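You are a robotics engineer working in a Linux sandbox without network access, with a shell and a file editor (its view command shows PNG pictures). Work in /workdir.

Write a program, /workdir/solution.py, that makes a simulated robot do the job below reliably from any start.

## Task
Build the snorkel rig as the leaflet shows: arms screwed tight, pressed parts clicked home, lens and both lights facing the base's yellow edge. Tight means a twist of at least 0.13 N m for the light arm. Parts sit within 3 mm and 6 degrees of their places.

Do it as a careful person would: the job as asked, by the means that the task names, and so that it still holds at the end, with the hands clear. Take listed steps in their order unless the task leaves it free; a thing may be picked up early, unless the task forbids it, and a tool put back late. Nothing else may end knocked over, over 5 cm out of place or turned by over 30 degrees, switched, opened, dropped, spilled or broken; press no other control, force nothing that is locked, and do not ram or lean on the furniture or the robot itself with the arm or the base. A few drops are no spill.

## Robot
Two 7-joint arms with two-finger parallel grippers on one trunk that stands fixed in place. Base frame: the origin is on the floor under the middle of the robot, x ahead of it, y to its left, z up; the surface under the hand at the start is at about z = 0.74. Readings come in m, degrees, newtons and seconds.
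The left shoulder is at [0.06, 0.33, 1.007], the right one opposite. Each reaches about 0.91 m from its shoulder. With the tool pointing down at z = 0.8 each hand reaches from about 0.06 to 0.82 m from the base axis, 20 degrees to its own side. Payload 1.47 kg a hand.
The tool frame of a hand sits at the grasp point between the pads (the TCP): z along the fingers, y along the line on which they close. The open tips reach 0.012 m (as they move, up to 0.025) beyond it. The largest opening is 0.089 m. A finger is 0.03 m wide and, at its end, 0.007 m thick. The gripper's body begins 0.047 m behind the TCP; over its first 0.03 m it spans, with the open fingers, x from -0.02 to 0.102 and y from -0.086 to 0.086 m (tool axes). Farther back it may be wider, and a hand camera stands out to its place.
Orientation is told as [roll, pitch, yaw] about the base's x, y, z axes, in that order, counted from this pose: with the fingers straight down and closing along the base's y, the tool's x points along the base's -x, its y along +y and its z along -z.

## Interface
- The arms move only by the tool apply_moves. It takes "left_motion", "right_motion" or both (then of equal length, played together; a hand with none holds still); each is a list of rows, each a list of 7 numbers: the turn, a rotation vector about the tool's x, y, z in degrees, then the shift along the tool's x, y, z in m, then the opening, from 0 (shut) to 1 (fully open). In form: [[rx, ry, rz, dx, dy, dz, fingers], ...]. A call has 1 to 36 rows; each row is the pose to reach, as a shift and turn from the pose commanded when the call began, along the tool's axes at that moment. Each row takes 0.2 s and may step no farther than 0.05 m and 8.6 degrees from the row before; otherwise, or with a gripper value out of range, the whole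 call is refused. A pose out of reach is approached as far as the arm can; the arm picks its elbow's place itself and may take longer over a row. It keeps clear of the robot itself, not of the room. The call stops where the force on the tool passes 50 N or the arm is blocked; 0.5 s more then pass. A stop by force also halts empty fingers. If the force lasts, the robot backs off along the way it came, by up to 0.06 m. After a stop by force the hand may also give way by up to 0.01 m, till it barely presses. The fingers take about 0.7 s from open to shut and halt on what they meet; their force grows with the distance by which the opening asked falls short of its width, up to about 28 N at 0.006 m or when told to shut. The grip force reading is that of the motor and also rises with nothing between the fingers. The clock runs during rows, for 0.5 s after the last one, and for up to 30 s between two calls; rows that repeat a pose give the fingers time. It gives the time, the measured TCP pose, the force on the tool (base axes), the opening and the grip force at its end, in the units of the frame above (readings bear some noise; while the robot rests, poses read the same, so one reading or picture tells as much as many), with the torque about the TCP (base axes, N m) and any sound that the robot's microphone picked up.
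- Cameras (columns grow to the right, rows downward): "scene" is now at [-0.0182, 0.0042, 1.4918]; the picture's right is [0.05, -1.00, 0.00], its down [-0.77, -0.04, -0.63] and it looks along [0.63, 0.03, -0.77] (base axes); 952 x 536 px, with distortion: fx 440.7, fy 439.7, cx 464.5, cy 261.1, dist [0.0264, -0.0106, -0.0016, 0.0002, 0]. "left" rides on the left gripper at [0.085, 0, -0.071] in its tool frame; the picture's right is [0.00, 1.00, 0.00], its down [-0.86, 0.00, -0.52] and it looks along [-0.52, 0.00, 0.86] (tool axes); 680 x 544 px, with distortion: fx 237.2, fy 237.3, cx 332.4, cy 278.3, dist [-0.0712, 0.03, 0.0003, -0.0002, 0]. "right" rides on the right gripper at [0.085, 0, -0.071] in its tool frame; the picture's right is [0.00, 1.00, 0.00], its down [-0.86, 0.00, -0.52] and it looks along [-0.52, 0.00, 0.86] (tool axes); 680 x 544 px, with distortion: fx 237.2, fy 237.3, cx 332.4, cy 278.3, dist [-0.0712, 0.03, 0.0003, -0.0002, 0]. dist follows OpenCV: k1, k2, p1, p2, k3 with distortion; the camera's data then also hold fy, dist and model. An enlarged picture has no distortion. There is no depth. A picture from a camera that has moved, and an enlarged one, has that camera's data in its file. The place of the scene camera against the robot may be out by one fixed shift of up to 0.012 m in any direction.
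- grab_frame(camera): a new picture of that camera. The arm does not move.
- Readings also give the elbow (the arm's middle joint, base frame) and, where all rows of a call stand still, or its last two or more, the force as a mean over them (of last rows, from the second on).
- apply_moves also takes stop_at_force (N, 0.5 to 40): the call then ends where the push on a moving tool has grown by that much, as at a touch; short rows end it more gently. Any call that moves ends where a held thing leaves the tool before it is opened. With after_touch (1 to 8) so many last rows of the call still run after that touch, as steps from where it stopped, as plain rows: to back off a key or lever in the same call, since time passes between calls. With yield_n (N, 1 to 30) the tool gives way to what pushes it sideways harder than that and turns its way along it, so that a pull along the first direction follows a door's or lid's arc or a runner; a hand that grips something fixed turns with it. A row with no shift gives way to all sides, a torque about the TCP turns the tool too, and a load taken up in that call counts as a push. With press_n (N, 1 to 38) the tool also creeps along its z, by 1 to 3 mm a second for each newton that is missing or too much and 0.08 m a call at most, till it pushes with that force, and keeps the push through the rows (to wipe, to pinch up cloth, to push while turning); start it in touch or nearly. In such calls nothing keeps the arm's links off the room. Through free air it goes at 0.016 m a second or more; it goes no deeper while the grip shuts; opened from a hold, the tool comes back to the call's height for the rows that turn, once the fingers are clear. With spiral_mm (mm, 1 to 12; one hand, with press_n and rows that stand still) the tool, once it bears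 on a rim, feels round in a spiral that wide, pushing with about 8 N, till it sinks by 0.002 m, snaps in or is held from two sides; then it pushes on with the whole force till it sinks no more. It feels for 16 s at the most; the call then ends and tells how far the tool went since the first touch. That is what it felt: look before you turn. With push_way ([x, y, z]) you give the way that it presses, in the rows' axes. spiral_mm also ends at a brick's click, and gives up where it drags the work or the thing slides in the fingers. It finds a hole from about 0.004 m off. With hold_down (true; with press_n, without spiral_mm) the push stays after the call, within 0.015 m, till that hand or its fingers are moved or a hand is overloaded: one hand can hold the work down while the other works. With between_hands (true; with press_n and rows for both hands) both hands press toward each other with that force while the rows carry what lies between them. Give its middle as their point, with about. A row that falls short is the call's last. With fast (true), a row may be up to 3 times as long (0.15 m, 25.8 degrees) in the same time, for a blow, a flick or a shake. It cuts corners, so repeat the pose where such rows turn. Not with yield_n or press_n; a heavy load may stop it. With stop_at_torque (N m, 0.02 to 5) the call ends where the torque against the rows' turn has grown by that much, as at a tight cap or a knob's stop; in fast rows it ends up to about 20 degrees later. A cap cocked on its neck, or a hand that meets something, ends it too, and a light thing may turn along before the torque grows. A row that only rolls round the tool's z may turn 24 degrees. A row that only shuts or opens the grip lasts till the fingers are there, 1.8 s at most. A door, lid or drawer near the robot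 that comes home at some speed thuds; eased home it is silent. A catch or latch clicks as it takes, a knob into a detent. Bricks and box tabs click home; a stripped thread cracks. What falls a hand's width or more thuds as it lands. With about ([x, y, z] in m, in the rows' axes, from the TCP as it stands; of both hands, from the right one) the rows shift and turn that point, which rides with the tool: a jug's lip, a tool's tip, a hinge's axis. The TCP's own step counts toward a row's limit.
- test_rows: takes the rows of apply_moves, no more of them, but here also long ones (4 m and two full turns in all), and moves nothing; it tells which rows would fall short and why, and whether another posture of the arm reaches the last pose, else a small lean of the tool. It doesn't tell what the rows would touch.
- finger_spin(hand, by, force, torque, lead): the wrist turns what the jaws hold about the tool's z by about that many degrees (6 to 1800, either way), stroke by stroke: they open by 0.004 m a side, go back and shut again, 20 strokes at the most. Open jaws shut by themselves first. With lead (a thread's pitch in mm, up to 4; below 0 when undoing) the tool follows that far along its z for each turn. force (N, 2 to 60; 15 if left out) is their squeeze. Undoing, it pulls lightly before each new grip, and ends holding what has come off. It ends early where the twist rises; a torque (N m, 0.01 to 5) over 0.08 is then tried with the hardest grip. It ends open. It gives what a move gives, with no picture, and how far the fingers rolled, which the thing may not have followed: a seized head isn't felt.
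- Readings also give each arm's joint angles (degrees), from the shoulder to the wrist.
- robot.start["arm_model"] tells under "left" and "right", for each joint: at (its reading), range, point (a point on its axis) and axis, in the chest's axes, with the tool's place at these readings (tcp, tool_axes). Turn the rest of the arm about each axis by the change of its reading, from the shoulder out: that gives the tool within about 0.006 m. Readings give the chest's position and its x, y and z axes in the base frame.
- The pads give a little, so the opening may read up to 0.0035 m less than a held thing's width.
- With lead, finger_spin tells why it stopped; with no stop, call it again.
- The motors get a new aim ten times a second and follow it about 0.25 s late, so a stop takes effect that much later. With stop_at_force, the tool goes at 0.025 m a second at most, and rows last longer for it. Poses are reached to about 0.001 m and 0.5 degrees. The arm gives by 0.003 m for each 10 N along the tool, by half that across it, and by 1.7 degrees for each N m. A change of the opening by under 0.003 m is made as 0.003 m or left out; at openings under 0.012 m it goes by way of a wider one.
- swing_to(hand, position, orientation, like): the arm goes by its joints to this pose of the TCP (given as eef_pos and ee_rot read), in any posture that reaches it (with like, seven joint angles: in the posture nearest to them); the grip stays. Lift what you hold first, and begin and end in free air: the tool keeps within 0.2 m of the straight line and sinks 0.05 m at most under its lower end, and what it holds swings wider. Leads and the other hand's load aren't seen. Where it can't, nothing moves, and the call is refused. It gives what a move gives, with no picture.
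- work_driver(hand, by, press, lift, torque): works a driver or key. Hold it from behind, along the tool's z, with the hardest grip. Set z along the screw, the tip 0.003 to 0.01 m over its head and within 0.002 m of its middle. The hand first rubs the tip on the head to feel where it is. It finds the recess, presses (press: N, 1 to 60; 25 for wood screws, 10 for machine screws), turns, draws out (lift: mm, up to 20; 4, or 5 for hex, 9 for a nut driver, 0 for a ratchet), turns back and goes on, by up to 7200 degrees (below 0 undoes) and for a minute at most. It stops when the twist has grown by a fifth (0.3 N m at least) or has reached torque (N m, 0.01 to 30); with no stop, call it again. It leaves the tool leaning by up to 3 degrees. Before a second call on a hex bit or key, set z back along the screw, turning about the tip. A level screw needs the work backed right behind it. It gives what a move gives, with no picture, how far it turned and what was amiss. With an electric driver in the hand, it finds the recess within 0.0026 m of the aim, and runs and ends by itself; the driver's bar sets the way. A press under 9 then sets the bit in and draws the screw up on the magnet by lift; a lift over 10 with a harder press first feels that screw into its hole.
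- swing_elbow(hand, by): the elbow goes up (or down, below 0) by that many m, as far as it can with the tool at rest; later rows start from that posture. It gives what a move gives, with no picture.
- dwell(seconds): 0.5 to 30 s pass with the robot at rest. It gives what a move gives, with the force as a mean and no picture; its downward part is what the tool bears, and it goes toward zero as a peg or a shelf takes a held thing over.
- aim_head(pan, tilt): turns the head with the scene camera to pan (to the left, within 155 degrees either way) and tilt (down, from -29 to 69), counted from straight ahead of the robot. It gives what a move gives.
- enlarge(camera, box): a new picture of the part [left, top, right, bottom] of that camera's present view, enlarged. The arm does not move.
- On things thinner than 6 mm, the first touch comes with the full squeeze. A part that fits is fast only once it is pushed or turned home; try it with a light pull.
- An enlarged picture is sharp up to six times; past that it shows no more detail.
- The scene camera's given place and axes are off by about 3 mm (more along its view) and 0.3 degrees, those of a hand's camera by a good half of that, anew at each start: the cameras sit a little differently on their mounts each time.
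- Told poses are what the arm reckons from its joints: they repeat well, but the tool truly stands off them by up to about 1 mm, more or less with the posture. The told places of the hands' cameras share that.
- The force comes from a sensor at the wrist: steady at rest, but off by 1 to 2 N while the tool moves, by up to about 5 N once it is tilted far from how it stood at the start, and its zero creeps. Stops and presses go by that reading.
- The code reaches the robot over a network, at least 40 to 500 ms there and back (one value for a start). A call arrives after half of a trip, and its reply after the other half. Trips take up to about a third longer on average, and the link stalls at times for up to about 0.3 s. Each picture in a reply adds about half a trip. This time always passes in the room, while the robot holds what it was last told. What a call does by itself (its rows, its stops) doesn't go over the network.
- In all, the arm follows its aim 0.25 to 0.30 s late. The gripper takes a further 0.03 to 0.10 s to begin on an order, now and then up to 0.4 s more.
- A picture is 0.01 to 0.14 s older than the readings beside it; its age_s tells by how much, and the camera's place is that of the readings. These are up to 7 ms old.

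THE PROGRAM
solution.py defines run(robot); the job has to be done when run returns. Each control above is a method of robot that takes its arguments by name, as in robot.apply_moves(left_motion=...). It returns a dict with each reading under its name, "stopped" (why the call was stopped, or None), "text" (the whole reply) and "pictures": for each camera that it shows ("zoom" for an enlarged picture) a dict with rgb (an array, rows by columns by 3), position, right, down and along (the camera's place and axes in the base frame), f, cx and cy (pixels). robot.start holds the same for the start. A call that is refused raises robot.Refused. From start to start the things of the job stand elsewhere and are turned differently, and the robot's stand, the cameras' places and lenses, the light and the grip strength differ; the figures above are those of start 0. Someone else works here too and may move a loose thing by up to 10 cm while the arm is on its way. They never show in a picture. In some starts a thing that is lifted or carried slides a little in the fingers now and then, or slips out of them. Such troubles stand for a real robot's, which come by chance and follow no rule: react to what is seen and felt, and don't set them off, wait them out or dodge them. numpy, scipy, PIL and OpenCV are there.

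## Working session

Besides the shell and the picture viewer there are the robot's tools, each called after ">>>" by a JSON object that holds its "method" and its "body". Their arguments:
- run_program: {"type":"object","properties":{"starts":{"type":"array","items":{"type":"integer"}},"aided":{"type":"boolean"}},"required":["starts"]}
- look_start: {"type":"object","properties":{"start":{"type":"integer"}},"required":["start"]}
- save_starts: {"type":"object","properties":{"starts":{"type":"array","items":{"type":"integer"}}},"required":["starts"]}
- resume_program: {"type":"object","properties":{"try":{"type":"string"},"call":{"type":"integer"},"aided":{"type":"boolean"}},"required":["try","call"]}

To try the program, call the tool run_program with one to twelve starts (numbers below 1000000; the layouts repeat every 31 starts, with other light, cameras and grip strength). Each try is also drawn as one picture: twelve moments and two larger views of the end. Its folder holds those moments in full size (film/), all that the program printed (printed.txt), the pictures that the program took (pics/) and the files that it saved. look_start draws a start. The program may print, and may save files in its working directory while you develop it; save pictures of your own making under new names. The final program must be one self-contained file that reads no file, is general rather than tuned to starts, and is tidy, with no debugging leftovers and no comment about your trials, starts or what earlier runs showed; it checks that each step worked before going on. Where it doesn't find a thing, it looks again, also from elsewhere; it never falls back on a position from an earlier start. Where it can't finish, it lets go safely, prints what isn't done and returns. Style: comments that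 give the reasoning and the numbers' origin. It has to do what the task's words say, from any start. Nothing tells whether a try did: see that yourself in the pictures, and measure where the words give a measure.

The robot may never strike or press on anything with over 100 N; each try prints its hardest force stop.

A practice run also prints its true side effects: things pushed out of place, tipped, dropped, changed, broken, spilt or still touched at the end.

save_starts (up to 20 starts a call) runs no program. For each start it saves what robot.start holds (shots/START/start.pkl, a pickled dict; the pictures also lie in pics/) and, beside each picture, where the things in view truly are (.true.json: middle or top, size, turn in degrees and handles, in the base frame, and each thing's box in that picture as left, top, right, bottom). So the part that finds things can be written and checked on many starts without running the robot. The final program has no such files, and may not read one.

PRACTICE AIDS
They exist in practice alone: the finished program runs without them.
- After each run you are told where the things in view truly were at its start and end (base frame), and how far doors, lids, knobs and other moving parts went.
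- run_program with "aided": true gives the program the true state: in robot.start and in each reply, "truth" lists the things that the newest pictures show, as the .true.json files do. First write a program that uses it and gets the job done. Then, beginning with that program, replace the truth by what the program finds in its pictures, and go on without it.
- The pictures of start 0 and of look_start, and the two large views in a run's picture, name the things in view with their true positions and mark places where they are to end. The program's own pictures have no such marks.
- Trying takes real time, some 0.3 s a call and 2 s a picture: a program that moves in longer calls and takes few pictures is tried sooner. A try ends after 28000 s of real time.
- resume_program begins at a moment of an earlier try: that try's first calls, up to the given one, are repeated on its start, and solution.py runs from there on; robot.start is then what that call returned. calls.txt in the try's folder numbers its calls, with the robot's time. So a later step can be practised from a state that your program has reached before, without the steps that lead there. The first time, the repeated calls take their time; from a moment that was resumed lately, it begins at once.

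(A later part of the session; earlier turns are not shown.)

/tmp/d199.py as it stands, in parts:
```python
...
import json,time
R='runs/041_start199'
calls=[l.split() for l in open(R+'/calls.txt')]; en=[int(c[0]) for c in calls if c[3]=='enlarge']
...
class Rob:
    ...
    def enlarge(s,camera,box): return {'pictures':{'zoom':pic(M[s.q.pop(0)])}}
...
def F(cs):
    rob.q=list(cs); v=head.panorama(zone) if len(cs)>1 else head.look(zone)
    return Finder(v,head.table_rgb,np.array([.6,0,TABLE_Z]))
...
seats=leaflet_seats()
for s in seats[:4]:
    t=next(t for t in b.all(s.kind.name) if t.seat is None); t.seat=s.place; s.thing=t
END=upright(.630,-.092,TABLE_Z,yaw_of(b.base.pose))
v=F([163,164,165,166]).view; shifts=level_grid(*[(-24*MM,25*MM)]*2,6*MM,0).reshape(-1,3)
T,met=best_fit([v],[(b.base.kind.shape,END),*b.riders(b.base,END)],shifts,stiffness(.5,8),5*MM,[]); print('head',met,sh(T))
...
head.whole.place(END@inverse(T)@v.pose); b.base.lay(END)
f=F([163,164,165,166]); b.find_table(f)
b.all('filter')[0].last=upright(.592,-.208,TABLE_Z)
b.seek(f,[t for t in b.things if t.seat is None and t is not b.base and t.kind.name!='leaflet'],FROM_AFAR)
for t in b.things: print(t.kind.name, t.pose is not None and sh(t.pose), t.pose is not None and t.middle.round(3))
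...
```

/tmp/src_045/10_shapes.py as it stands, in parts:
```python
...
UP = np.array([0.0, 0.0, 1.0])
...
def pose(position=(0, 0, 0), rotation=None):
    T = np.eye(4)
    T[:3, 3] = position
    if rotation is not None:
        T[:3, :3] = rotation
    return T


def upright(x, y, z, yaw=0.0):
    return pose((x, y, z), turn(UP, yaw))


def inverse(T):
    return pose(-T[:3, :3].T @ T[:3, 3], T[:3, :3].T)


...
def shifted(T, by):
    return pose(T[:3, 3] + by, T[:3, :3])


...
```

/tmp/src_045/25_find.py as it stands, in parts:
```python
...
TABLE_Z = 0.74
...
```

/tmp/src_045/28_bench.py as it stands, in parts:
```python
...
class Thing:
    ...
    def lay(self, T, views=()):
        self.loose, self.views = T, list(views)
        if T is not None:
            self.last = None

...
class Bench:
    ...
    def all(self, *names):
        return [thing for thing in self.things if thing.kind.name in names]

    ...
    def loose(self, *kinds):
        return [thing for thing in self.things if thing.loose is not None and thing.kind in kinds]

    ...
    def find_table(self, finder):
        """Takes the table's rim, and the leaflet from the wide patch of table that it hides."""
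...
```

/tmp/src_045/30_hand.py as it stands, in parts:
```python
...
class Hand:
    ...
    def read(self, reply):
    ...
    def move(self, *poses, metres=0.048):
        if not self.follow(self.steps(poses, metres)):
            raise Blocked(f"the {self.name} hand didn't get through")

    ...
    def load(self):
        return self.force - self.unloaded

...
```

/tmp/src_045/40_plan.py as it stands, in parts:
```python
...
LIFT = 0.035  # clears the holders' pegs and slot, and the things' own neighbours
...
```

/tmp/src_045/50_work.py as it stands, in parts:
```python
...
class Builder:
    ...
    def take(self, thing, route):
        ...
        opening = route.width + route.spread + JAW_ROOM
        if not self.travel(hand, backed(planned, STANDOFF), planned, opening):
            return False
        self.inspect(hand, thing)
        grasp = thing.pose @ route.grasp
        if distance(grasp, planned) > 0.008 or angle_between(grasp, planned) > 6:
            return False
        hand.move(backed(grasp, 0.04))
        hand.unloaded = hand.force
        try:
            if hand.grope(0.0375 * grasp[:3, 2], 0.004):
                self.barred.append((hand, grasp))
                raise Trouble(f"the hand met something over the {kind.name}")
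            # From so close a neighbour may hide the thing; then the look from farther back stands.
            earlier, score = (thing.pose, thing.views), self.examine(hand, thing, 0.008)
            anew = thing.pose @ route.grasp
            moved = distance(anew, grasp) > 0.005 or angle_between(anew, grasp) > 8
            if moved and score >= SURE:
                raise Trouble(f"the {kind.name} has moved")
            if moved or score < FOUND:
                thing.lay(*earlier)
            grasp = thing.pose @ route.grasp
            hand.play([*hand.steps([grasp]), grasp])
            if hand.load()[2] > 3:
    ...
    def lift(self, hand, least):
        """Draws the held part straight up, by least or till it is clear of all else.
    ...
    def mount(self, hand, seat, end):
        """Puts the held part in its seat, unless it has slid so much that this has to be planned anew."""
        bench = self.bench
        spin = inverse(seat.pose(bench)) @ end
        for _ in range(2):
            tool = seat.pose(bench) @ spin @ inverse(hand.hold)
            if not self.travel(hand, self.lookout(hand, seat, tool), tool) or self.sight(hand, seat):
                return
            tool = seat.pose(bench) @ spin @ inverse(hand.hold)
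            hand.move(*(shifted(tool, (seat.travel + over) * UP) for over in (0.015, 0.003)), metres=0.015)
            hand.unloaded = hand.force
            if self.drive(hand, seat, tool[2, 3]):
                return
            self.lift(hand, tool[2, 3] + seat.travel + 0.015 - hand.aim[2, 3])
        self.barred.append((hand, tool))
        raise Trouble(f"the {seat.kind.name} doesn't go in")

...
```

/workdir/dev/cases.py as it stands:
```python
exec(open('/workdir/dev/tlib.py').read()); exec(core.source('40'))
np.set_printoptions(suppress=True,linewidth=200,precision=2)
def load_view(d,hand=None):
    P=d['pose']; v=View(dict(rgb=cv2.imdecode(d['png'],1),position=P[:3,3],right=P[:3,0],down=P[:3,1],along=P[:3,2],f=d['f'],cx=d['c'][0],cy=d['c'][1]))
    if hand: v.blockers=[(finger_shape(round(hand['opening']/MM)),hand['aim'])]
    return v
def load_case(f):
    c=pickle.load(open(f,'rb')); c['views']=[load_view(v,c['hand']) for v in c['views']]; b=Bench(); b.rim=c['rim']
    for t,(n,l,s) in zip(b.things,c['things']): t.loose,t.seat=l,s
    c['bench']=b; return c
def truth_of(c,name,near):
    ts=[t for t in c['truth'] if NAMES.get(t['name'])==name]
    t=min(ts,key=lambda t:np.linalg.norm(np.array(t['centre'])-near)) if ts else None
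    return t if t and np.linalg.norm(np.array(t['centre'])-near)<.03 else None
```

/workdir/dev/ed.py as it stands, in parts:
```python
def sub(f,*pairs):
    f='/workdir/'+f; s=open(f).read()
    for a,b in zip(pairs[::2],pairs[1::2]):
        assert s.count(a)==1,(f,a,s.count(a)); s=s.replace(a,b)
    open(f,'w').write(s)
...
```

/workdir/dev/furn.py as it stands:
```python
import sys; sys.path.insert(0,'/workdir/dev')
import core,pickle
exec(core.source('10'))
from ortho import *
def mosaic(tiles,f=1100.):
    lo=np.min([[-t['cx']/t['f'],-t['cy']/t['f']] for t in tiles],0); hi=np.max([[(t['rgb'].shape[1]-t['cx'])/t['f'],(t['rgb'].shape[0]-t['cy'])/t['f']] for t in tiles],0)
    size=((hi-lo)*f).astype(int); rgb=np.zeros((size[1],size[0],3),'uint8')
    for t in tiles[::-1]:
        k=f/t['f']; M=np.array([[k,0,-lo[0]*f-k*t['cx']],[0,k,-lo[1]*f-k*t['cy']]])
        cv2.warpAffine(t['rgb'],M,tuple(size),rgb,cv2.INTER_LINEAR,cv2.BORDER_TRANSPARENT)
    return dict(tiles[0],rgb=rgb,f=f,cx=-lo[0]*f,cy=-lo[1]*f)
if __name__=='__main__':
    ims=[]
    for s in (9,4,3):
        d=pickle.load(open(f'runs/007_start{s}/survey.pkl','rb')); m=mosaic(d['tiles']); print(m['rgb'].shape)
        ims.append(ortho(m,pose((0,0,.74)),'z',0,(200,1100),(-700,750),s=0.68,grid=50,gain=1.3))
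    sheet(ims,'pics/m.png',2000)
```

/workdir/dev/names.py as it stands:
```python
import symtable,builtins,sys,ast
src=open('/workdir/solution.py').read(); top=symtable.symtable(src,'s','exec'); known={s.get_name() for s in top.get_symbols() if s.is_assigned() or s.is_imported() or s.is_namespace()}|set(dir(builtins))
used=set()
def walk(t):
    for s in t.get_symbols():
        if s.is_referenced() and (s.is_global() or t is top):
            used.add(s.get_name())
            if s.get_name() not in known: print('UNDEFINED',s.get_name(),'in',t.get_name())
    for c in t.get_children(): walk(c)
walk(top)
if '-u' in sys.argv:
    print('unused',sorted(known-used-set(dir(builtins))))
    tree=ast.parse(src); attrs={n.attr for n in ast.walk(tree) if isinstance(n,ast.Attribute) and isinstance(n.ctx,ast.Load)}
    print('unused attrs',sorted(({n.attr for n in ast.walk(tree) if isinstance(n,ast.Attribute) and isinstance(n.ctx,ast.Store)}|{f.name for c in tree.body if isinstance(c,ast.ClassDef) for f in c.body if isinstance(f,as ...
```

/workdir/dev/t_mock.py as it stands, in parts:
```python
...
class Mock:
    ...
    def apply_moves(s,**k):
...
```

View /workdir/runs/045_start213/film.png

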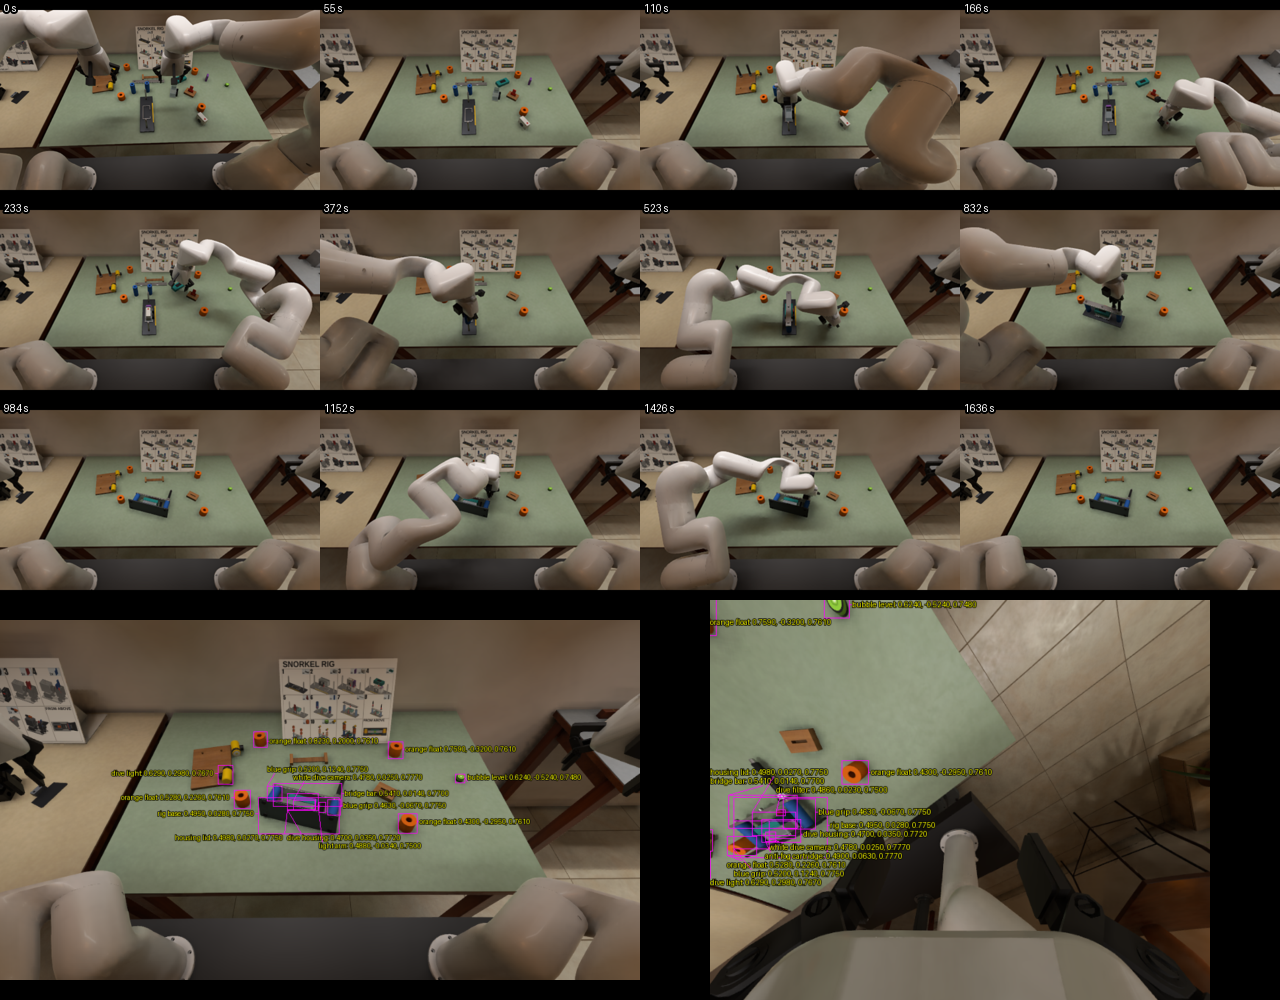

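```bash
cd /workdir; R=runs/045_start213; cat $R/printed.txt; ls $R/film; grep -n "finger_spin\|swing" $R/calls.txt | head -60; awk 'NF>4' $R/calls.txt | head -20
```

```text
Stopped: the arm is caught. Not mounted: arm, arm, float, float, float, float, level, light, light
00_0s.png
01_55s.png
02_110s.png
03_166s.png
04_233s.png
05_372s.png
06_523s.png
07_832s.png
08_984s.png
09_1152s.png
10_1426s.png
11_1636s.png
4:4 9.8 s swing_to
8:8 19.6 s swing_to
183:183 344.8 s swing_to
309:309 576.5 s swing_to
409:409 853.1 s finger_spin
410:410 855.4 s finger_spin
411:411 857.7 s finger_spin
412:412 859.9 s finger_spin
417:417 871.6 s swing_to
447:447 937.1 s swing_to
466:466 998.1 s swing_to
575:575 1293.2 s swing_to
670:670 1541.0 s swing_to
681:681 1578.0 s swing_to
```

```bash
cd /workdir && cat > /tmp/m213.py <<'EOF'
import glob,json,sys
from PIL import Image,ImageDraw
R='runs/045_start213'
calls=[l.split() for l in open(R+'/calls.txt')]; en=[c for c in calls if c[3]=='enlarge']
zs=sorted(glob.glob(R+'/pics/*_zoom.png'),key=lambda f:int(f.split('/')[-1].split('_')[0]))
lo,hi=int(sys.argv[1]),int(sys.argv[2])
sel=[(c,z) for c,z in zip(en,zs) if lo<=int(c[0])<=hi]
W=6; S=(260,200); im=Image.new('RGB',(W*S[0],S[1]*((len(sel)+W-1)//W)))
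for i,(c,z) in enumerate(sel):
    p=Image.open(z).convert('RGB').point(lambda v:min(255,int(v*1.5))); p.thumbnail(S); d=ImageDraw.Draw(p); j=json.load(open(z[:-3]+'json'))
    d.text((2,2),f"{c[0]} {c[1]}s {[round(x*1000) for x in j['position']]}",fill=(255,255,0)); im.paste(p,(i%W*S[0],i//W*S[1]))
im.save('/tmp/m213.png'); print(len(sel))
EOF
python3 /tmp/m213.py 300 412; sed -n 300,412p runs/045_start213/calls.txt | awk '{printf "%s:%s:%s ", $1,$2,substr($4,1,3)}'
```

```text
26
300:560.1:app 301:560.5:tes 302:562.8:app 303:564.0:app 304:565.6:app 305:567.1:app 306:569.2:app 307:570.6:app 308:572.5:app 309:576.5:swi 310:576.7:enl 311:577.6:enl 312:578.0:enl 313:578.4:enl 314:578.8:enl 315:585.6:app 316:586.0:tes 317:589.2:app 318:590.4:app 319:593.3:app 320:594.5:app 321:596.1:app 322:596.4:tes 323:600.2:app 324:600.5:enl 325:605.7:app 326:606.0:tes 327:610.5:app 328:610.8:enl 329:618.6:app 330:619.0:tes 331:623.3:app 332:624.5:app 333:625.7:app 334:625.9:enl 335:635.2:app 336:636.4:app 337:637.9:app 338:638.1:tes 339:641.9:app 340:642.2:enl 341:651.7:app 342:653.0:app 343:653.3:tes 344:657.1:app 345:658.2:app 346:658.5:enl 347:688.9:tes 348:690.6:app 349:690.9:enl 350:693.8:app 351:696.5:app 352:696.8:enl 353:700.6:app 354:702.0:app 355:703.4:app 356:705.3:app 357:709.4:app 358:709.6:enl 359:710.6:enl 360:711.0:enl 361:711.4:enl 362:711.8:enl 363:717.7:app 364:718.0:tes 365:721.4:app 366:722.6:app 367:723.8:app 368:724.1:tes 369:726.0:app 370:726.3:enl 371:731.4:app 372:732.5:app 373:733.9:app 374:734.2:tes 375:738.0:app 376:739.1:app 377:739.4:enl 378:747.5:app 379:748.8:app 380:749.1:tes 381:752.9:app 382:754.1:app 383:754.4:enl 384:785.9:app 385:786.3:tes 386:790.0:app 387:790.2:enl 388:791.6:app 389:794.4:app 390:794.6:enl 391:796.0:app 392:797.1:app 393:799.5:app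 394:800.4:tes 395:804.4:app 396:805.6:app 397:805.9:enl 398:806.2:enl 399:806.7:enl 400:816.1:app 401:817.3:app 402:818.7:app 403:820.0:app 404:821.6:app 405:822.8:app 406:823.0:enl 407:831.7:app 408:833.4:app 409:853.1:fin 410:855.4:fin 411:857.7:fin 412:859.9:fin 
```

View /tmp/m213.png

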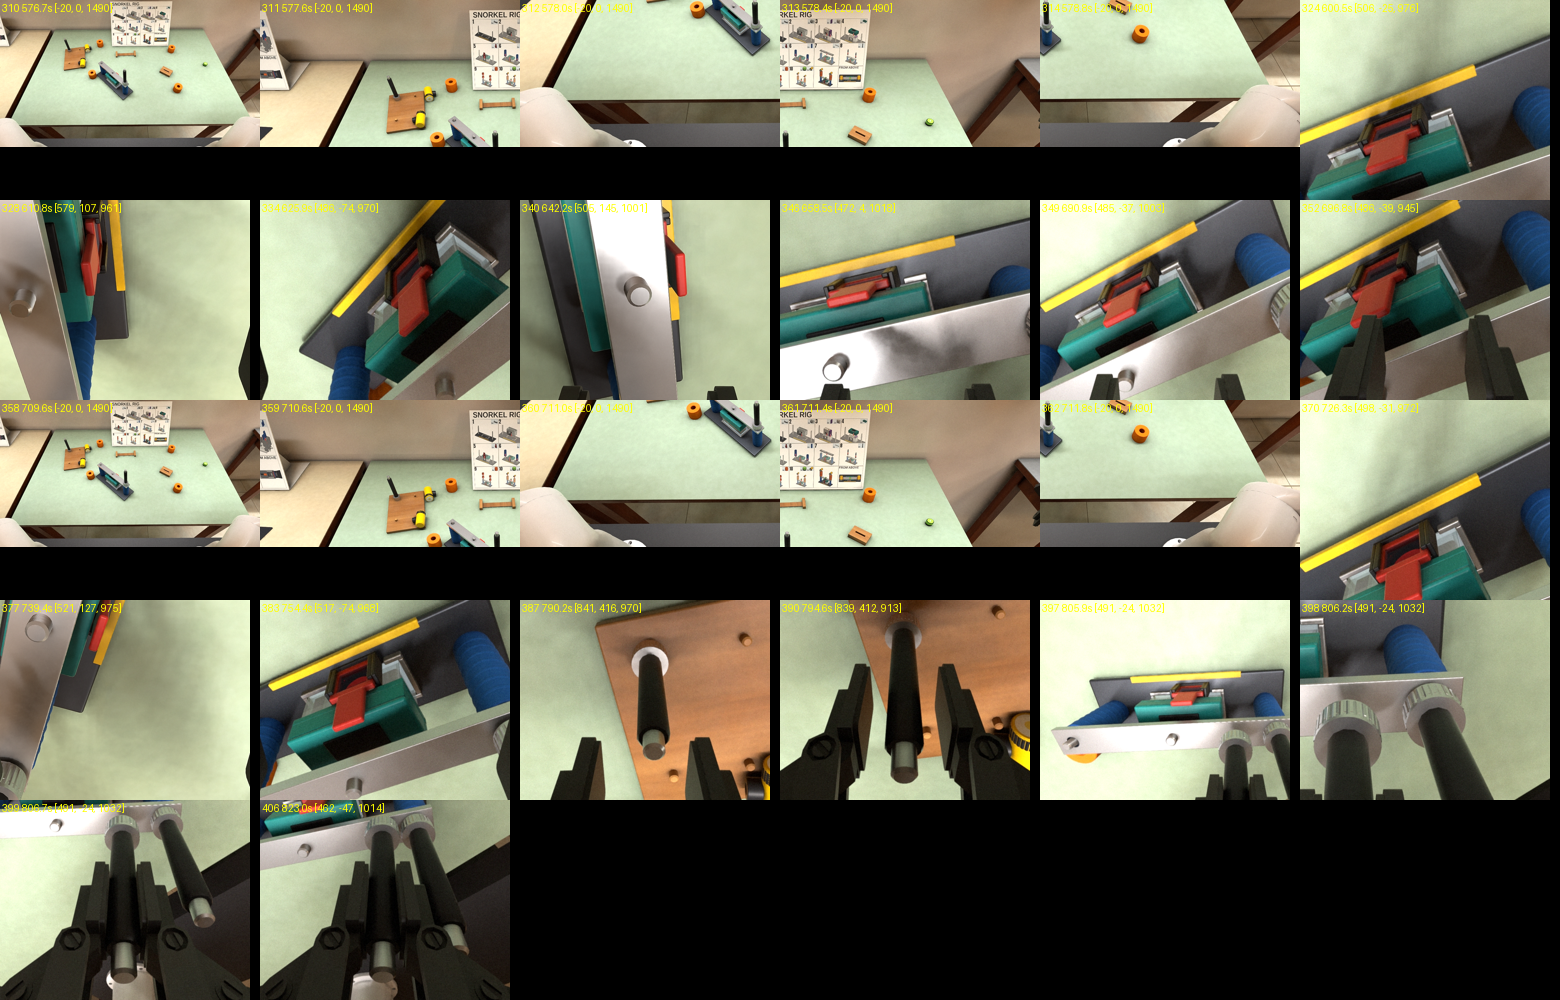

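```bash
cd /workdir && python3 /tmp/m213.py 252 310; sed -n 252,310p runs/045_start213/calls.txt | awk '{printf "%s:%s:%s ", $1,$2,substr($4,1,3)}'; head -3 runs/045_start213/calls.txt; ls runs/045_start213
```

```text
16
252:482.7:app 253:483.8:app 254:485.6:app 255:485.8:enl 256:489.4:app 257:489.7:enl 258:495.4:enl 259:497.9:app 260:498.2:tes 261:501.6:app 262:501.8:enl 263:503.2:app 264:506.0:app 265:506.2:enl 266:507.6:app 267:509.0:app 268:511.4:app 269:512.2:tes 270:517.2:app 271:517.5:enl 272:519.0:app 273:520.8:app 274:522.9:app 275:524.2:app 276:525.4:app 277:527.2:app 278:527.5:enl 279:528.0:tes 280:529.8:app 281:530.1:enl 282:531.5:app 283:534.2:app 284:534.5:enl 285:535.9:app 286:537.1:app 287:539.5:app 288:540.1:tes 289:543.0:app 290:543.2:enl 291:543.7:enl 292:544.0:enl 293:551.3:tes 294:552.5:app 295:552.7:enl 296:553.1:enl 297:553.5:enl 298:557.7:app 299:558.9:app 300:560.1:app 301:560.5:tes 302:562.8:app 303:564.0:app 304:565.6:app 305:567.1:app 306:569.2:app 307:570.6:app 308:572.5:app 309:576.5:swi 310:576.7:enl 1 0.2 s enlarge
2 0.6 s enlarge
3 4.6 s apply_moves
calls.txt
film
film.png
pics
printed.txt
solution.py
```

View /tmp/m213.png

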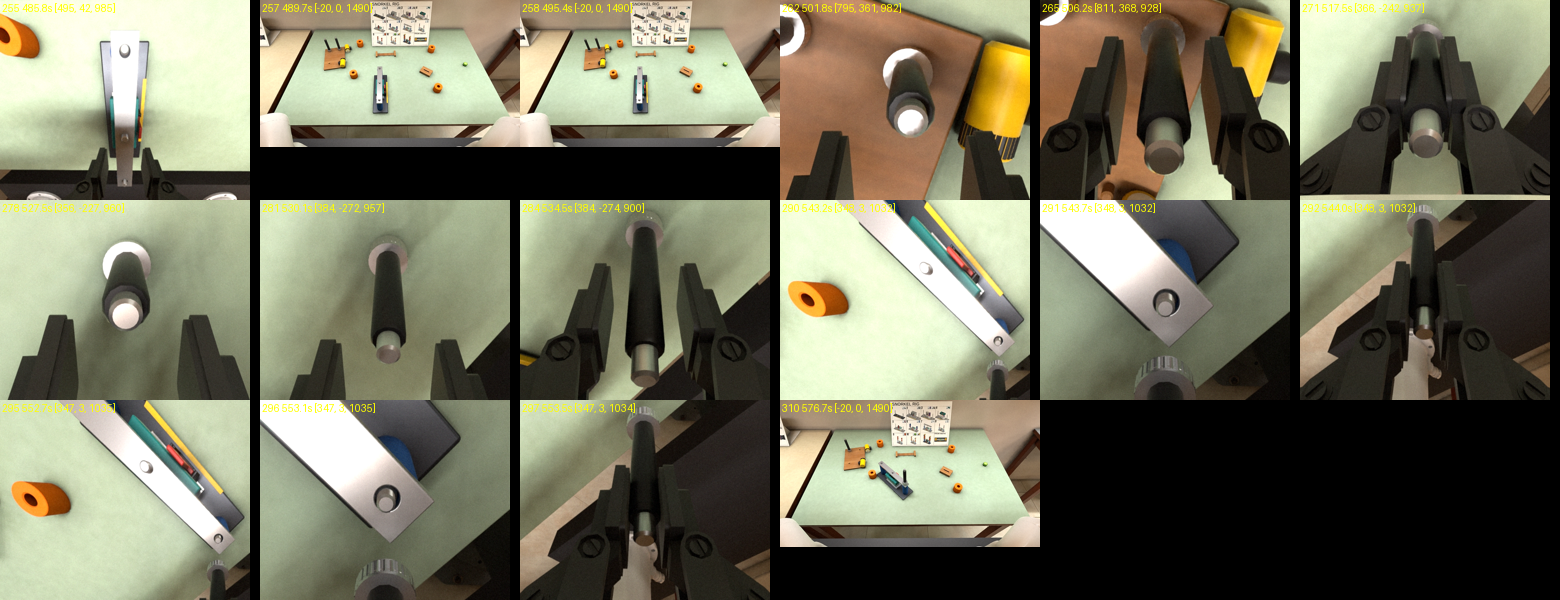

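```bash
cd /workdir && cat > solution.py <<'EOF'
import numpy as np
from PIL import Image
from scipy.spatial.transform import Rotation
def run(robot):
    def show(r): print({k:r.get(k) for k in ('left_eef_pos','left_ee_rot','left_wrist_force','left_opening','left_joint angles','stopped')})
    r=robot.start; show(r)
    def pics(n):
        a=robot.enlarge(camera='left',box=[200,150,470,470])['pictures']['zoom']['rgb']; b=robot.enlarge(camera='scene',box=[340,200,560,420])['pictures']['zoom']['rgb']
        im=Image.new('RGB',(1000,500)); 
        for i,x in enumerate((a,b)):
            p=Image.fromarray(x); p.thumbnail((500,500)); im.paste(p,(500*i,0))
        im.save(f'p{n}.png')
    pics(0)
    A=Rotation.from_euler('xyz',r['left_ee_rot'],degrees=True).as_matrix()@np.diag([-1.,1,-1]); up=A[2]
    for k in range(2):
        r=robot.apply_moves(left_motion=[[0,0,0,*map(float,up*0.005*i),0] for i in range(1,7)],stop_at_force=4); show(r)
    pics(1)
EOF
```

```text
(no output)
```

>>> {"method": "resume_program", "body": {"try": "045_start213", "call": 300}}

```text
start 213: the program ran to its end; ended at 564 s after 6 calls; force stops 0; side effects: rig arm is still touched; picture: runs/046_start213/film.png
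truly, at the start (base frame, m): rig base middle [0.413, 0.041, 0.797], turned 2.0 degrees; white dive camera middle [0.35, -0.276, 0.766], turned -150.0 degrees; anti-fog cartridge middle [0.684, -0.392, 0.766], turned -107.0 degrees; dive filter middle [0.563, -0.252, 0.78], turned -126.0 degrees; bridge bar middle [0.682, 0.032, 0.748], turned 90.0 degrees; blue grip middle [0.593, 0.037, 0.782], turned 147.0 degrees; orange float middle [0.534, 0.207, 0.761], turned -35.0 degrees; orange float middle [0.823, 0.2, 0.761], turned 153.0 degrees; blue grip middle [0.583, 0.132, 0.782], turned 175.0 degrees; orange float middle [0.43, -0.295, 0.761], turned 76.0 degrees; orange float middle [0.759, -0.32, 0.761], turned 150.0 degrees; dive housing middle [0.572, -0.145, 0.761], turned -13.0 degrees; housing lid middle [0.688, -0.198, 0.753], turned -62.0 degrees; bubble level middle [0.624, -0.524, 0.748], turned 130.0 degrees; light arm middle [0.754, 0.411, 0.809], turned -79.0 degrees; dive light middle [0.628, 0.298, 0.767], turned 96.0 degrees
truly, at the end (base frame, m): rig base middle [0.412, 0.038, 0.797], turned 1.0 degrees; white dive camera middle [0.404, 0.038, 0.781], turned 2.0 degrees; anti-fog cartridge middle [0.445, 0.039, 0.781], turned -179.0 degrees; dive filter middle [0.404, 0.012, 0.788], turned -179.0 degrees; bridge bar middle [0.411, 0.038, 0.844], turned -179.0 degrees; blue grip middle [0.311, 0.037, 0.793], turned 133.0 degrees; orange float middle [0.534, 0.207, 0.761], turned -35.0 degrees; orange float middle [0.823, 0.2, 0.761], turned 153.0 degrees; blue grip middle [0.512, 0.041, 0.793], turned 161.0 degrees; orange float middle [0.43, -0.295, 0.761], turned 76.0 degrees; orange float middle [0.759, -0.32, 0.761], turned 150.0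 degrees; dive housing middle [0.412, 0.032, 0.772], turned 1.0 degrees; housing lid middle [0.412, 0.039, 0.8], turned 1.0 degrees; bubble level middle [0.624, -0.524, 0.748], turned 130.0 degrees; light arm middle [0.754, 0.411, 0.809], turned -79.0 degrees; dive light middle [0.628, 0.298, 0.767], turned 96.0 degrees
{'left_eef_pos': [0.3124, 0.0359, 0.9446], 'left_ee_rot': [0.0, -0.4, 136.3], 'left_wrist_force': [5.0, 4.1, 20.8], 'left_opening': 0.0156, 'left_joint angles': [-39.7, 65.2, 113.0, 130.0, -56.3, 90.4, 51.7], 'stopped': None}
{'left_eef_pos': [0.3124, 0.036, 0.9447], 'left_ee_rot': [0.0, -0.4, 136.3], 'left_wrist_force': [0.3, -0.4, 0.1], 'left_opening': 0.0156, 'left_joint angles': [-39.9, 65.0, 113.0, 130.1, -56.2, 90.2, 51.6], 'stopped': "stopped in row 3 (left hand): the force on the tool changed by as much as was asked; the commanded pose now lies on the row's line, as far along as the tool got"}
{'left_eef_pos': [0.3123, 0.0363, 0.9447], 'left_ee_rot': [0.0, -0.4, 136.3], 'left_wrist_force': [0.0, 0.2, -0.6], 'left_opening': 0.0156, 'left_joint angles': [-40.0, 64.9, 113.0, 130.1, -56.1, 90.1, 51.5], 'stopped': "stopped in row 2 (left hand): the force on the tool changed by as much as was asked; the commanded pose now lies on the row's line, as far along as the tool got"}
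```

```bash
cd /workdir && cp /tmp/final_045.py solution.py && python3 -c "
from PIL import Image
im=Image.new('RGB',(1000,1000))
for i in (0,1): im.paste(Image.open(f'runs/046_start213/p{i}.png').point(lambda v:min(255,int(v*1.5))),(0,500*i))
im.save('/tmp/p46.png')"
```

```text
(no output)
```

View /tmp/p46.png

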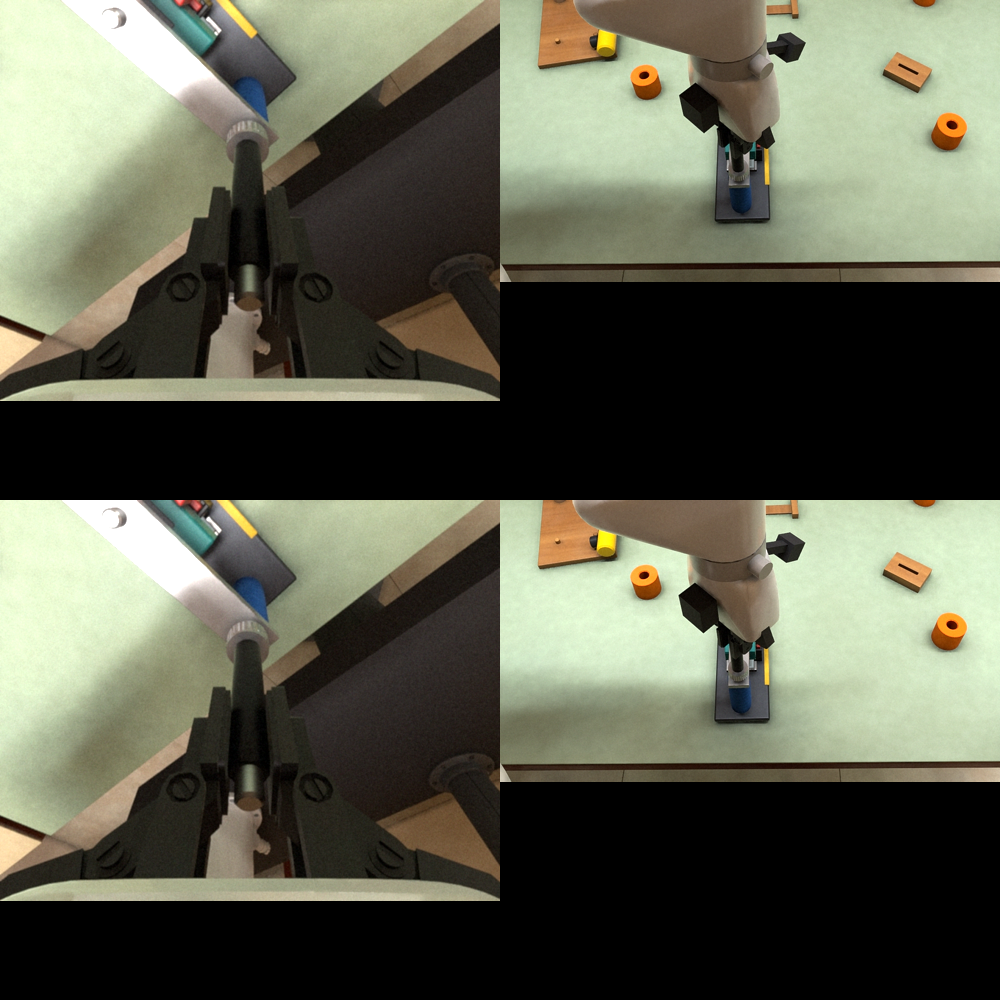

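```bash
cd /workdir && python3 - <<'EOF'
exec(open('/workdir/dev/ed.py').read())
sub('src/50_work.py','''            hand.move(*(shifted(tool, (seat.travel + over) * UP) for over in (0.015, 0.003)), metres=0.015)
            hand.unloaded = hand.force
''','''            hand.unloaded = hand.force
            try:
                hand.move(*(shifted(tool, (seat.travel + over) * UP) for over in (0.015, 0.003)), metres=0.015)
            except Blocked:  # the part may have slid on and be on its seat, where a move aside would drag the rig
                self.lift(hand, LIFT)
                raise
            hand.unloaded = hand.force
''')
s=open('/tmp/d199.py').read()
s=s.replace('041_start199','045_start213').replace('seats[:4]','seats[:8]').replace('.630,-.092','.412,.038').replace("v=F([163,164,165,166]).view","v=F([258]).view").replace("f=F([163,164,165,166]); b.find_table(f)","f=F([258])").replace("b.all('filter')[0].last=upright(.592,-.208,TABLE_Z)\n","").replace('c199','c213')
open('/tmp/d213.py','w').write(s)
EOF
OMP_NUM_THREADS=1 timeout 60 python3 /tmp/d213.py | grep -i "arm\|base\|head\|bar"
cat > /tmp/x_213.py <<'EOF'
_su=Builder.set_up
def _set_up2(s):
    b=s.bench; b.rim=np.array(RIM,np.float32)
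    for t,(l,st) in zip(b.things,THINGS): t.loose,t.seat=[None if x is None else np.array(x) for x in (l,st)]
    seat=_SE[DONE]; h=s.hands[0]; arm=min(b.all('arm'),key=lambda t:1e9 if t.loose is None else t.loose[1,3]); arm.lay(None)
    say('seat',fp(seat.pose(b)))
    h.fingers=0.0; h.width=.0156; h.held=arm; h.unloaded=np.zeros(3); h.hold=inverse(h.aim)@shifted(seat.pose(b),(seat.travel+.003)*UP)
    try: s.lift(h,LIFT)
    except Trouble as e: say('LIFT',e)
    P=arm.loose; _su(s); arm.lay(P); _S['arm']=arm; _S['bar']=list(s.barred)
Builder.set_up=_set_up2
_ts=Builder.take_stock
def _ts2(s):
    if _S.get('arm'): s.subject=_S.pop('arm'); s.barred=_S['bar']
    _ts(s)
Builder.take_stock=_ts2
EOF
dev/mkr /tmp/c213.pkl 8 9 /tmp/x_213.py; sed -i 's/MOST_CALLS,MOST_SECONDS=250,420/MOST_CALLS,MOST_SECONDS=80,200/' solution.py; grep -c "MOST_SECONDS=80,200" solution.py
```

```text
head 0.7517712249309566 [419.1 43.0 742.0] y1.4 l0.1
base [412.0 38.0 740.0] y1.4 l0.0 [0.41 0.04 0.8 ]
arm [753.1 413.4 752.0] y0.0 l0.0 [0.75 0.41 0.81]
arm [767.9 344.7 752.0] y-0.0 l0.1 [0.77 0.34 0.81]
bar [412.0 38.0 835.5] y1.4 l0.0 [0.41 0.04 0.84]
1
```

>>> {"method": "resume_program", "body": {"try": "045_start213", "call": 300}}

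```text
start 213: the program ran to its end; ended at 585 s after 19 calls; force stops 0; side effects: none; picture: runs/047_start213/film.png
truly, at the start (base frame, m): rig base middle [0.413, 0.041, 0.797], turned 2.0 degrees; white dive camera middle [0.35, -0.276, 0.766], turned -150.0 degrees; anti-fog cartridge middle [0.684, -0.392, 0.766], turned -107.0 degrees; dive filter middle [0.563, -0.252, 0.78], turned -126.0 degrees; bridge bar middle [0.682, 0.032, 0.748], turned 90.0 degrees; blue grip middle [0.593, 0.037, 0.782], turned 147.0 degrees; orange float middle [0.534, 0.207, 0.761], turned -35.0 degrees; orange float middle [0.823, 0.2, 0.761], turned 153.0 degrees; blue grip middle [0.583, 0.132, 0.782], turned 175.0 degrees; orange float middle [0.43, -0.295, 0.761], turned 76.0 degrees; orange float middle [0.759, -0.32, 0.761], turned 150.0 degrees; dive housing middle [0.572, -0.145, 0.761], turned -13.0 degrees; housing lid middle [0.688, -0.198, 0.753], turned -62.0 degrees; bubble level middle [0.624, -0.524, 0.748], turned 130.0 degrees; light arm middle [0.754, 0.411, 0.809], turned -79.0 degrees; dive light middle [0.628, 0.298, 0.767], turned 96.0 degrees
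truly, at the end (base frame, m): rig base middle [0.411, 0.037, 0.797], turned 0.0 degrees; white dive camera middle [0.403, 0.038, 0.781], turned 1.0 degrees; anti-fog cartridge middle [0.443, 0.038, 0.781], turned -180.0 degrees; dive filter middle [0.403, 0.012, 0.788], turned -180.0 degrees; bridge bar middle [0.41, 0.038, 0.844], turned -180.0 degrees; blue grip middle [0.31, 0.038, 0.793], turned 133.0 degrees; orange float middle [0.534, 0.207, 0.761], turned -35.0 degrees; orange float middle [0.823, 0.2, 0.761], turned 153.0 degrees; blue grip middle [0.51, 0.039, 0.793], turned 161.0 degrees; orange float middle [0.43, -0.295, 0.761], turned 76.0 degrees; orange float middle [0.759, -0.32, 0.761], turned 150.0 degrees; dive housing middle [0.411, 0.032, 0.772], turned 0.0 degrees; housing lid middle [0.411, 0.038, 0.8], turned 0.0 degrees; bubble level middle [0.624, -0.524, 0.748], turned 130.0 degrees; light arm middle [0.754, 0.411, 0.809], turned -79.0 degrees; dive light middle [0.628, 0.298, 0.767], turned 96.0 degrees
EXC TypeError("unsupported operand type(s) for -: 'NoneType' and 'NoneType'")
EXC TypeError("unsupported operand type(s) for -: 'NoneType' and 'NoneType'")
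EXC TypeError("unsupported operand type(s) for -: 'NoneType' and 'NoneType'")
EXC TypeError("unsupported operand type(s) for -: 'NoneType' and 'NoneType'")
EXC TypeError("unsupported operand type(s) for -: 'NoneType' and 'NoneType'")
EXC TypeError("unsupported operand type(s) for -: 'NoneType' and 'NoneType'")
EXC TypeError("unsupported operand type(s) for -: 'NoneType' and 'NoneType'")
Stopped: unsupported operand type(s) for -: 'NoneType' and 'NoneType'. Not mounted: arm
```

```bash
cd /workdir && cp /tmp/final_045.py solution.py; cut -c1-190 runs/047_start213/log.txt
```

```text
[0s c0] seat [312.   35.6 844. ]y1.4l0.0
[568s c6] mount left d[-1.1 -0.9  1.2]r[-0.  0. -0.]
[576s c8] swing l [-38  59 123 117 -47 101  49] [-142   51  136  119  -34  101   40] 3s 
[577s c11] mount right d[-0.1  0.8 -1. ]r[ 0.2 -0.  -0.1]
[583s c13] swing r [-142   52  136  119  -34  101   40] [-142   52  136  119  -34  101   40] 1s 
[584s c16] head 0.7322564110618246
[584s c16] ===== arm [-100.    0.  104.] cpu19
[584s c16] trace error f,c,r,err,*a)
                   ~~~~~^^^^^^^^^^^^^^^^^
  File "solution.py", line 2816, in _a_route
    if holder and s.found and len(L)==1 or s.found and not seat and not holder and not a and _S.get('quiet'): return
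                  ^^^^^^^
AttributeError: 'Route' object has no attribute 'found'

[584s c16] EXC olution.py", line 2657, in fill
    self.take_stock()
    ~~~~~~~~~~~~~~~^^
  File "solution.py", line 2919, in _ts2
    _ts(s)
    ~~~^^^
  File "solution.py", line 2431, in take_stock
    self.clear_hands()
    ~~~~~~~~~~~~~~~~^^
  File "solution.py", line 2420, in clear_hands
    route = Route(bench, self.hands, thing, None, hand, self.barred, np.vstack([bench.cloud(), *growth]))
  File "solution.py", line 2770, in g
    try: r=f(self,*a,**k); return r
           ~^^^^^^^^^^^^^
  File "solution.py", line 1863, in __init__
    depth = max(holder.firmness - holder.sunk, MM)
                ~~~~~~~~~~~~~~~~^~~~~~~~~~~~~
TypeError: unsupported operand type(s) for -: 'NoneType' and 'NoneType'

[584s c16] TROUBLE unsupported operand type(s) for -: 'NoneType' and 'NoneType'
[584s c16] ===== arm [-100.    0.  104.] cpu19
[584s c16] trace error f,c,r,err,*a)
                   ~~~~~^^^^^^^^^^^^^^^^^
  File "solution.py", line 2816, in _a_route
    if holder and s.found and len(L)==1 or s.found and not seat and not holder and not a and _S.get('quiet'): return
                  ^^^^^^^
AttributeError: 'Route' object has no attribute 'found'

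[584s c16] EXC olution.py", line 2657, in fill
    self.take_stock()
    ~~~~~~~~~~~~~~~^^
  File "solution.py", line 2919, in _ts2
    _ts(s)
    ~~~^^^
  File "solution.py", line 2431, in take_stock
    self.clear_hands()
    ~~~~~~~~~~~~~~~~^^
  File "solution.py", line 2420, in clear_hands
    route = Route(bench, self.hands, thing, None, hand, self.barred, np.vstack([bench.cloud(), *growth]))
  File "solution.py", line 2770, in g
    try: r=f(self,*a,**k); return r
           ~^^^^^^^^^^^^^
  File "solution.py", line 1863, in __init__
    depth = max(holder.firmness - holder.sunk, MM)
                ~~~~~~~~~~~~~~~~^~~~~~~~~~~~~
TypeError: unsupported operand type(s) for -: 'NoneType' and 'NoneType'

[584s c16] TROUBLE unsupported operand type(s) for -: 'NoneType' and 'NoneType'
[584s c16] ===== arm [-100.    0.  104.] cpu19
[584s c16] trace error f,c,r,err,*a)
                   ~~~~~^^^^^^^^^^^^^^^^^
  File "solution.py", line 2816, in _a_route
    if holder and s.found and len(L)==1 or s.found and not seat and not holder and not a and _S.get('quiet'): return
                  ^^^^^^^
AttributeError: 'Route' object has no attribute 'found'

[584s c16] EXC olution.py", line 2657, in fill
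    self.take_stock()
    ~~~~~~~~~~~~~~~^^
  File "solution.py", line 2919, in _ts2
    _ts(s)
    ~~~^^^
  File "solution.py", line 2431, in take_stock
    self.clear_hands()
    ~~~~~~~~~~~~~~~~^^
  File "solution.py", line 2420, in clear_hands
    route = Route(bench, self.hands, thing, None, hand, self.barred, np.vstack([bench.cloud(), *growth]))
  File "solution.py", line 2770, in g
    try: r=f(self,*a,**k); return r
           ~^^^^^^^^^^^^^
  File "solution.py", line 1863, in __init__
    depth = max(holder.firmness - holder.sunk, MM)
                ~~~~~~~~~~~~~~~~^~~~~~~~~~~~~
TypeError: unsupported operand type(s) for -: 'NoneType' and 'NoneType'

[584s c16] TROUBLE unsupported operand type(s) for -: 'NoneType' and 'NoneType'
[584s c16] ===== arm [-100.    0.  104.] cpu19
[584s c16] trace error f,c,r,err,*a)
                   ~~~~~^^^^^^^^^^^^^^^^^
  File "solution.py", line 2816, in _a_route
    if holder and s.found and len(L)==1 or s.found and not seat and not holder and not a and _S.get('quiet'): return
                  ^^^^^^^
AttributeError: 'Route' object has no attribute 'found'

[584s c16] EXC olution.py", line 2657, in fill
    self.take_stock()
    ~~~~~~~~~~~~~~~^^
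  File "solution.py", line 2919, in _ts2
    _ts(s)
    ~~~^^^
  File "solution.py", line 2431, in take_stock
    self.clear_hands()
    ~~~~~~~~~~~~~~~~^^
  File "solution.py", line 2420, in clear_hands
    route = Route(bench, self.hands, thing, None, hand, self.barred, np.vstack([bench.cloud(), *growth]))
  File "solution.py", line 2770, in g
    try: r=f(self,*a,**k); return r
           ~^^^^^^^^^^^^^
  File "solution.py", line 1863, in __init__
    depth = max(holder.firmness - holder.sunk, MM)
                ~~~~~~~~~~~~~~~~^~~~~~~~~~~~~
TypeError: unsupported operand type(s) for -: 'NoneType' and 'NoneType'

[584s c16] TROUBLE unsupported operand type(s) for -: 'NoneType' and 'NoneType'
[584s c16] ===== arm [-100.    0.  104.] cpu19
[584s c16] trace error f,c,r,err,*a)
                   ~~~~~^^^^^^^^^^^^^^^^^
  File "solution.py", line 2816, in _a_route
    if holder and s.found and len(L)==1 or s.found and not seat and not holder and not a and _S.get('quiet'): return
                  ^^^^^^^
AttributeError: 'Route' object has no attribute 'found'

[584s c16] EXC olution.py", line 2657, in fill
    self.take_stock()
    ~~~~~~~~~~~~~~~^^
  File "solution.py", line 2919, in _ts2
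    _ts(s)
    ~~~^^^
  File "solution.py", line 2431, in take_stock
    self.clear_hands()
    ~~~~~~~~~~~~~~~~^^
  File "solution.py", line 2420, in clear_hands
    route = Route(bench, self.hands, thing, None, hand, self.barred, np.vstack([bench.cloud(), *growth]))
  File "solution.py", line 2770, in g
    try: r=f(self,*a,**k); return r
           ~^^^^^^^^^^^^^
  File "solution.py", line 1863, in __init__
    depth = max(holder.firmness - holder.sunk, MM)
                ~~~~~~~~~~~~~~~~^~~~~~~~~~~~~
TypeError: unsupported operand type(s) for -: 'NoneType' and 'NoneType'

[584s c16] TROUBLE unsupported operand type(s) for -: 'NoneType' and 'NoneType'
[584s c16] ===== arm [-100.    0.  104.] cpu19
[584s c16] trace error f,c,r,err,*a)
                   ~~~~~^^^^^^^^^^^^^^^^^
  File "solution.py", line 2816, in _a_route
    if holder and s.found and len(L)==1 or s.found and not seat and not holder and not a and _S.get('quiet'): return
                  ^^^^^^^
AttributeError: 'Route' object has no attribute 'found'

[584s c16] EXC olution.py", line 2657, in fill
    self.take_stock()
    ~~~~~~~~~~~~~~~^^
  File "solution.py", line 2919, in _ts2
    _ts(s)
    ~~~^^^
  File "solution.py", line 2431, in take_stock
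    self.clear_hands()
    ~~~~~~~~~~~~~~~~^^
  File "solution.py", line 2420, in clear_hands
    route = Route(bench, self.hands, thing, None, hand, self.barred, np.vstack([bench.cloud(), *growth]))
  File "solution.py", line 2770, in g
    try: r=f(self,*a,**k); return r
           ~^^^^^^^^^^^^^
  File "solution.py", line 1863, in __init__
    depth = max(holder.firmness - holder.sunk, MM)
                ~~~~~~~~~~~~~~~~^~~~~~~~~~~~~
TypeError: unsupported operand type(s) for -: 'NoneType' and 'NoneType'

[584s c16] TROUBLE unsupported operand type(s) for -: 'NoneType' and 'NoneType'
[584s c16] ===== arm [-100.    0.  104.] cpu19
[584s c16] trace error f,c,r,err,*a)
                   ~~~~~^^^^^^^^^^^^^^^^^
  File "solution.py", line 2816, in _a_route
    if holder and s.found and len(L)==1 or s.found and not seat and not holder and not a and _S.get('quiet'): return
                  ^^^^^^^
AttributeError: 'Route' object has no attribute 'found'

[584s c16] EXC olution.py", line 2657, in fill
    self.take_stock()
    ~~~~~~~~~~~~~~~^^
  File "solution.py", line 2919, in _ts2
    _ts(s)
    ~~~^^^
  File "solution.py", line 2431, in take_stock
    self.clear_hands()
    ~~~~~~~~~~~~~~~~^^
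  File "solution.py", line 2420, in clear_hands
    route = Route(bench, self.hands, thing, None, hand, self.barred, np.vstack([bench.cloud(), *growth]))
  File "solution.py", line 2770, in g
    try: r=f(self,*a,**k); return r
           ~^^^^^^^^^^^^^
  File "solution.py", line 1863, in __init__
    depth = max(holder.firmness - holder.sunk, MM)
                ~~~~~~~~~~~~~~~~^~~~~~~~~~~~~
TypeError: unsupported operand type(s) for -: 'NoneType' and 'NoneType'

[584s c16] TROUBLE unsupported operand type(s) for -: 'NoneType' and 'NoneType'
[584s c16] trace error f,c,r,err,*a)
                   ~~~~~^^^^^^^^^^^^^^^^^
  File "solution.py", line 2816, in _a_route
    if holder and s.found and len(L)==1 or s.found and not seat and not holder and not a and _S.get('quiet'): return
                  ^^^^^^^
AttributeError: 'Route' object has no attribute 'found'

[584s c16] trace error f,c,r,err,*a)
                   ~~~~~^^^^^^^^^^^^^^^^^
  File "solution.py", line 2816, in _a_route
    if holder and s.found and len(L)==1 or s.found and not seat and not holder and not a and _S.get('quiet'): return
                  ^^^^^^^
AttributeError: 'Route' object has no attribute 'found'

[584s c16] trace error f,c,r,err,*a)
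                   ~~~~~^^^^^^^^^^^^^^^^^
  File "solution.py", line 2816, in _a_route
    if holder and s.found and len(L)==1 or s.found and not seat and not holder and not a and _S.get('quiet'): return
                  ^^^^^^^
AttributeError: 'Route' object has no attribute 'found'

[584s c16] trace error f,c,r,err,*a)
                   ~~~~~^^^^^^^^^^^^^^^^^
  File "solution.py", line 2816, in _a_route
    if holder and s.found and len(L)==1 or s.found and not seat and not holder and not a and _S.get('quiet'): return
                  ^^^^^^^
AttributeError: 'Route' object has no attribute 'found'

[584s c16] trace error f,c,r,err,*a)
                   ~~~~~^^^^^^^^^^^^^^^^^
  File "solution.py", line 2816, in _a_route
    if holder and s.found and len(L)==1 or s.found and not seat and not holder and not a and _S.get('quiet'): return
                  ^^^^^^^
AttributeError: 'Route' object has no attribute 'found'

[584s c16] trace error f,c,r,err,*a)
                   ~~~~~^^^^^^^^^^^^^^^^^
  File "solution.py", line 2816, in _a_route
    if holder and s.found and len(L)==1 or s.found and not seat and not holder and not a and _S.get('quiet'): return
                  ^^^^^^^
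AttributeError: 'Route' object has no attribute 'found'

[584s c16] trace error f,c,r,err,*a)
                   ~~~~~^^^^^^^^^^^^^^^^^
  File "solution.py", line 2816, in _a_route
    if holder and s.found and len(L)==1 or s.found and not seat and not holder and not a and _S.get('quiet'): return
                  ^^^^^^^
AttributeError: 'Route' object has no attribute 'found'

[584s c16] END cpu19
```

```bash
cd /workdir && dev/final && python3 dev/names.py -u; awk 'length>120' solution.py | head; diff /tmp/final_045.py solution.py; grep -c "say(\|_S\[\|open(" solution.py; OMP_NUM_THREADS=1 timeout 150 python3 dev/t_mock.py runs/030_start21/cases/001_survey.pkl 2>&1 | tail -2 | cut -c1-200; cp solution.py /tmp/final_048.py
```

```text
unused ['run']
unused attrs []
2609c2609,2614
<             hand.move(*(shifted(tool, (seat.travel + over) * UP) for over in (0.015, 0.003)), metres=0.015)
---
>             hand.unloaded = hand.force
>             try:
>                 hand.move(*(shifted(tool, (seat.travel + over) * UP) for over in (0.015, 0.003)), metres=0.015)
>             except Blocked:  # the part may have slid on and be on its seat, where a move aside would drag the rig
>                 self.lift(hand, LIFT)
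>                 raise
0
The snorkel rig is built.
runs/030_start21/cases/001_survey.pkl robot time 688 cpu 69 seated 17
```

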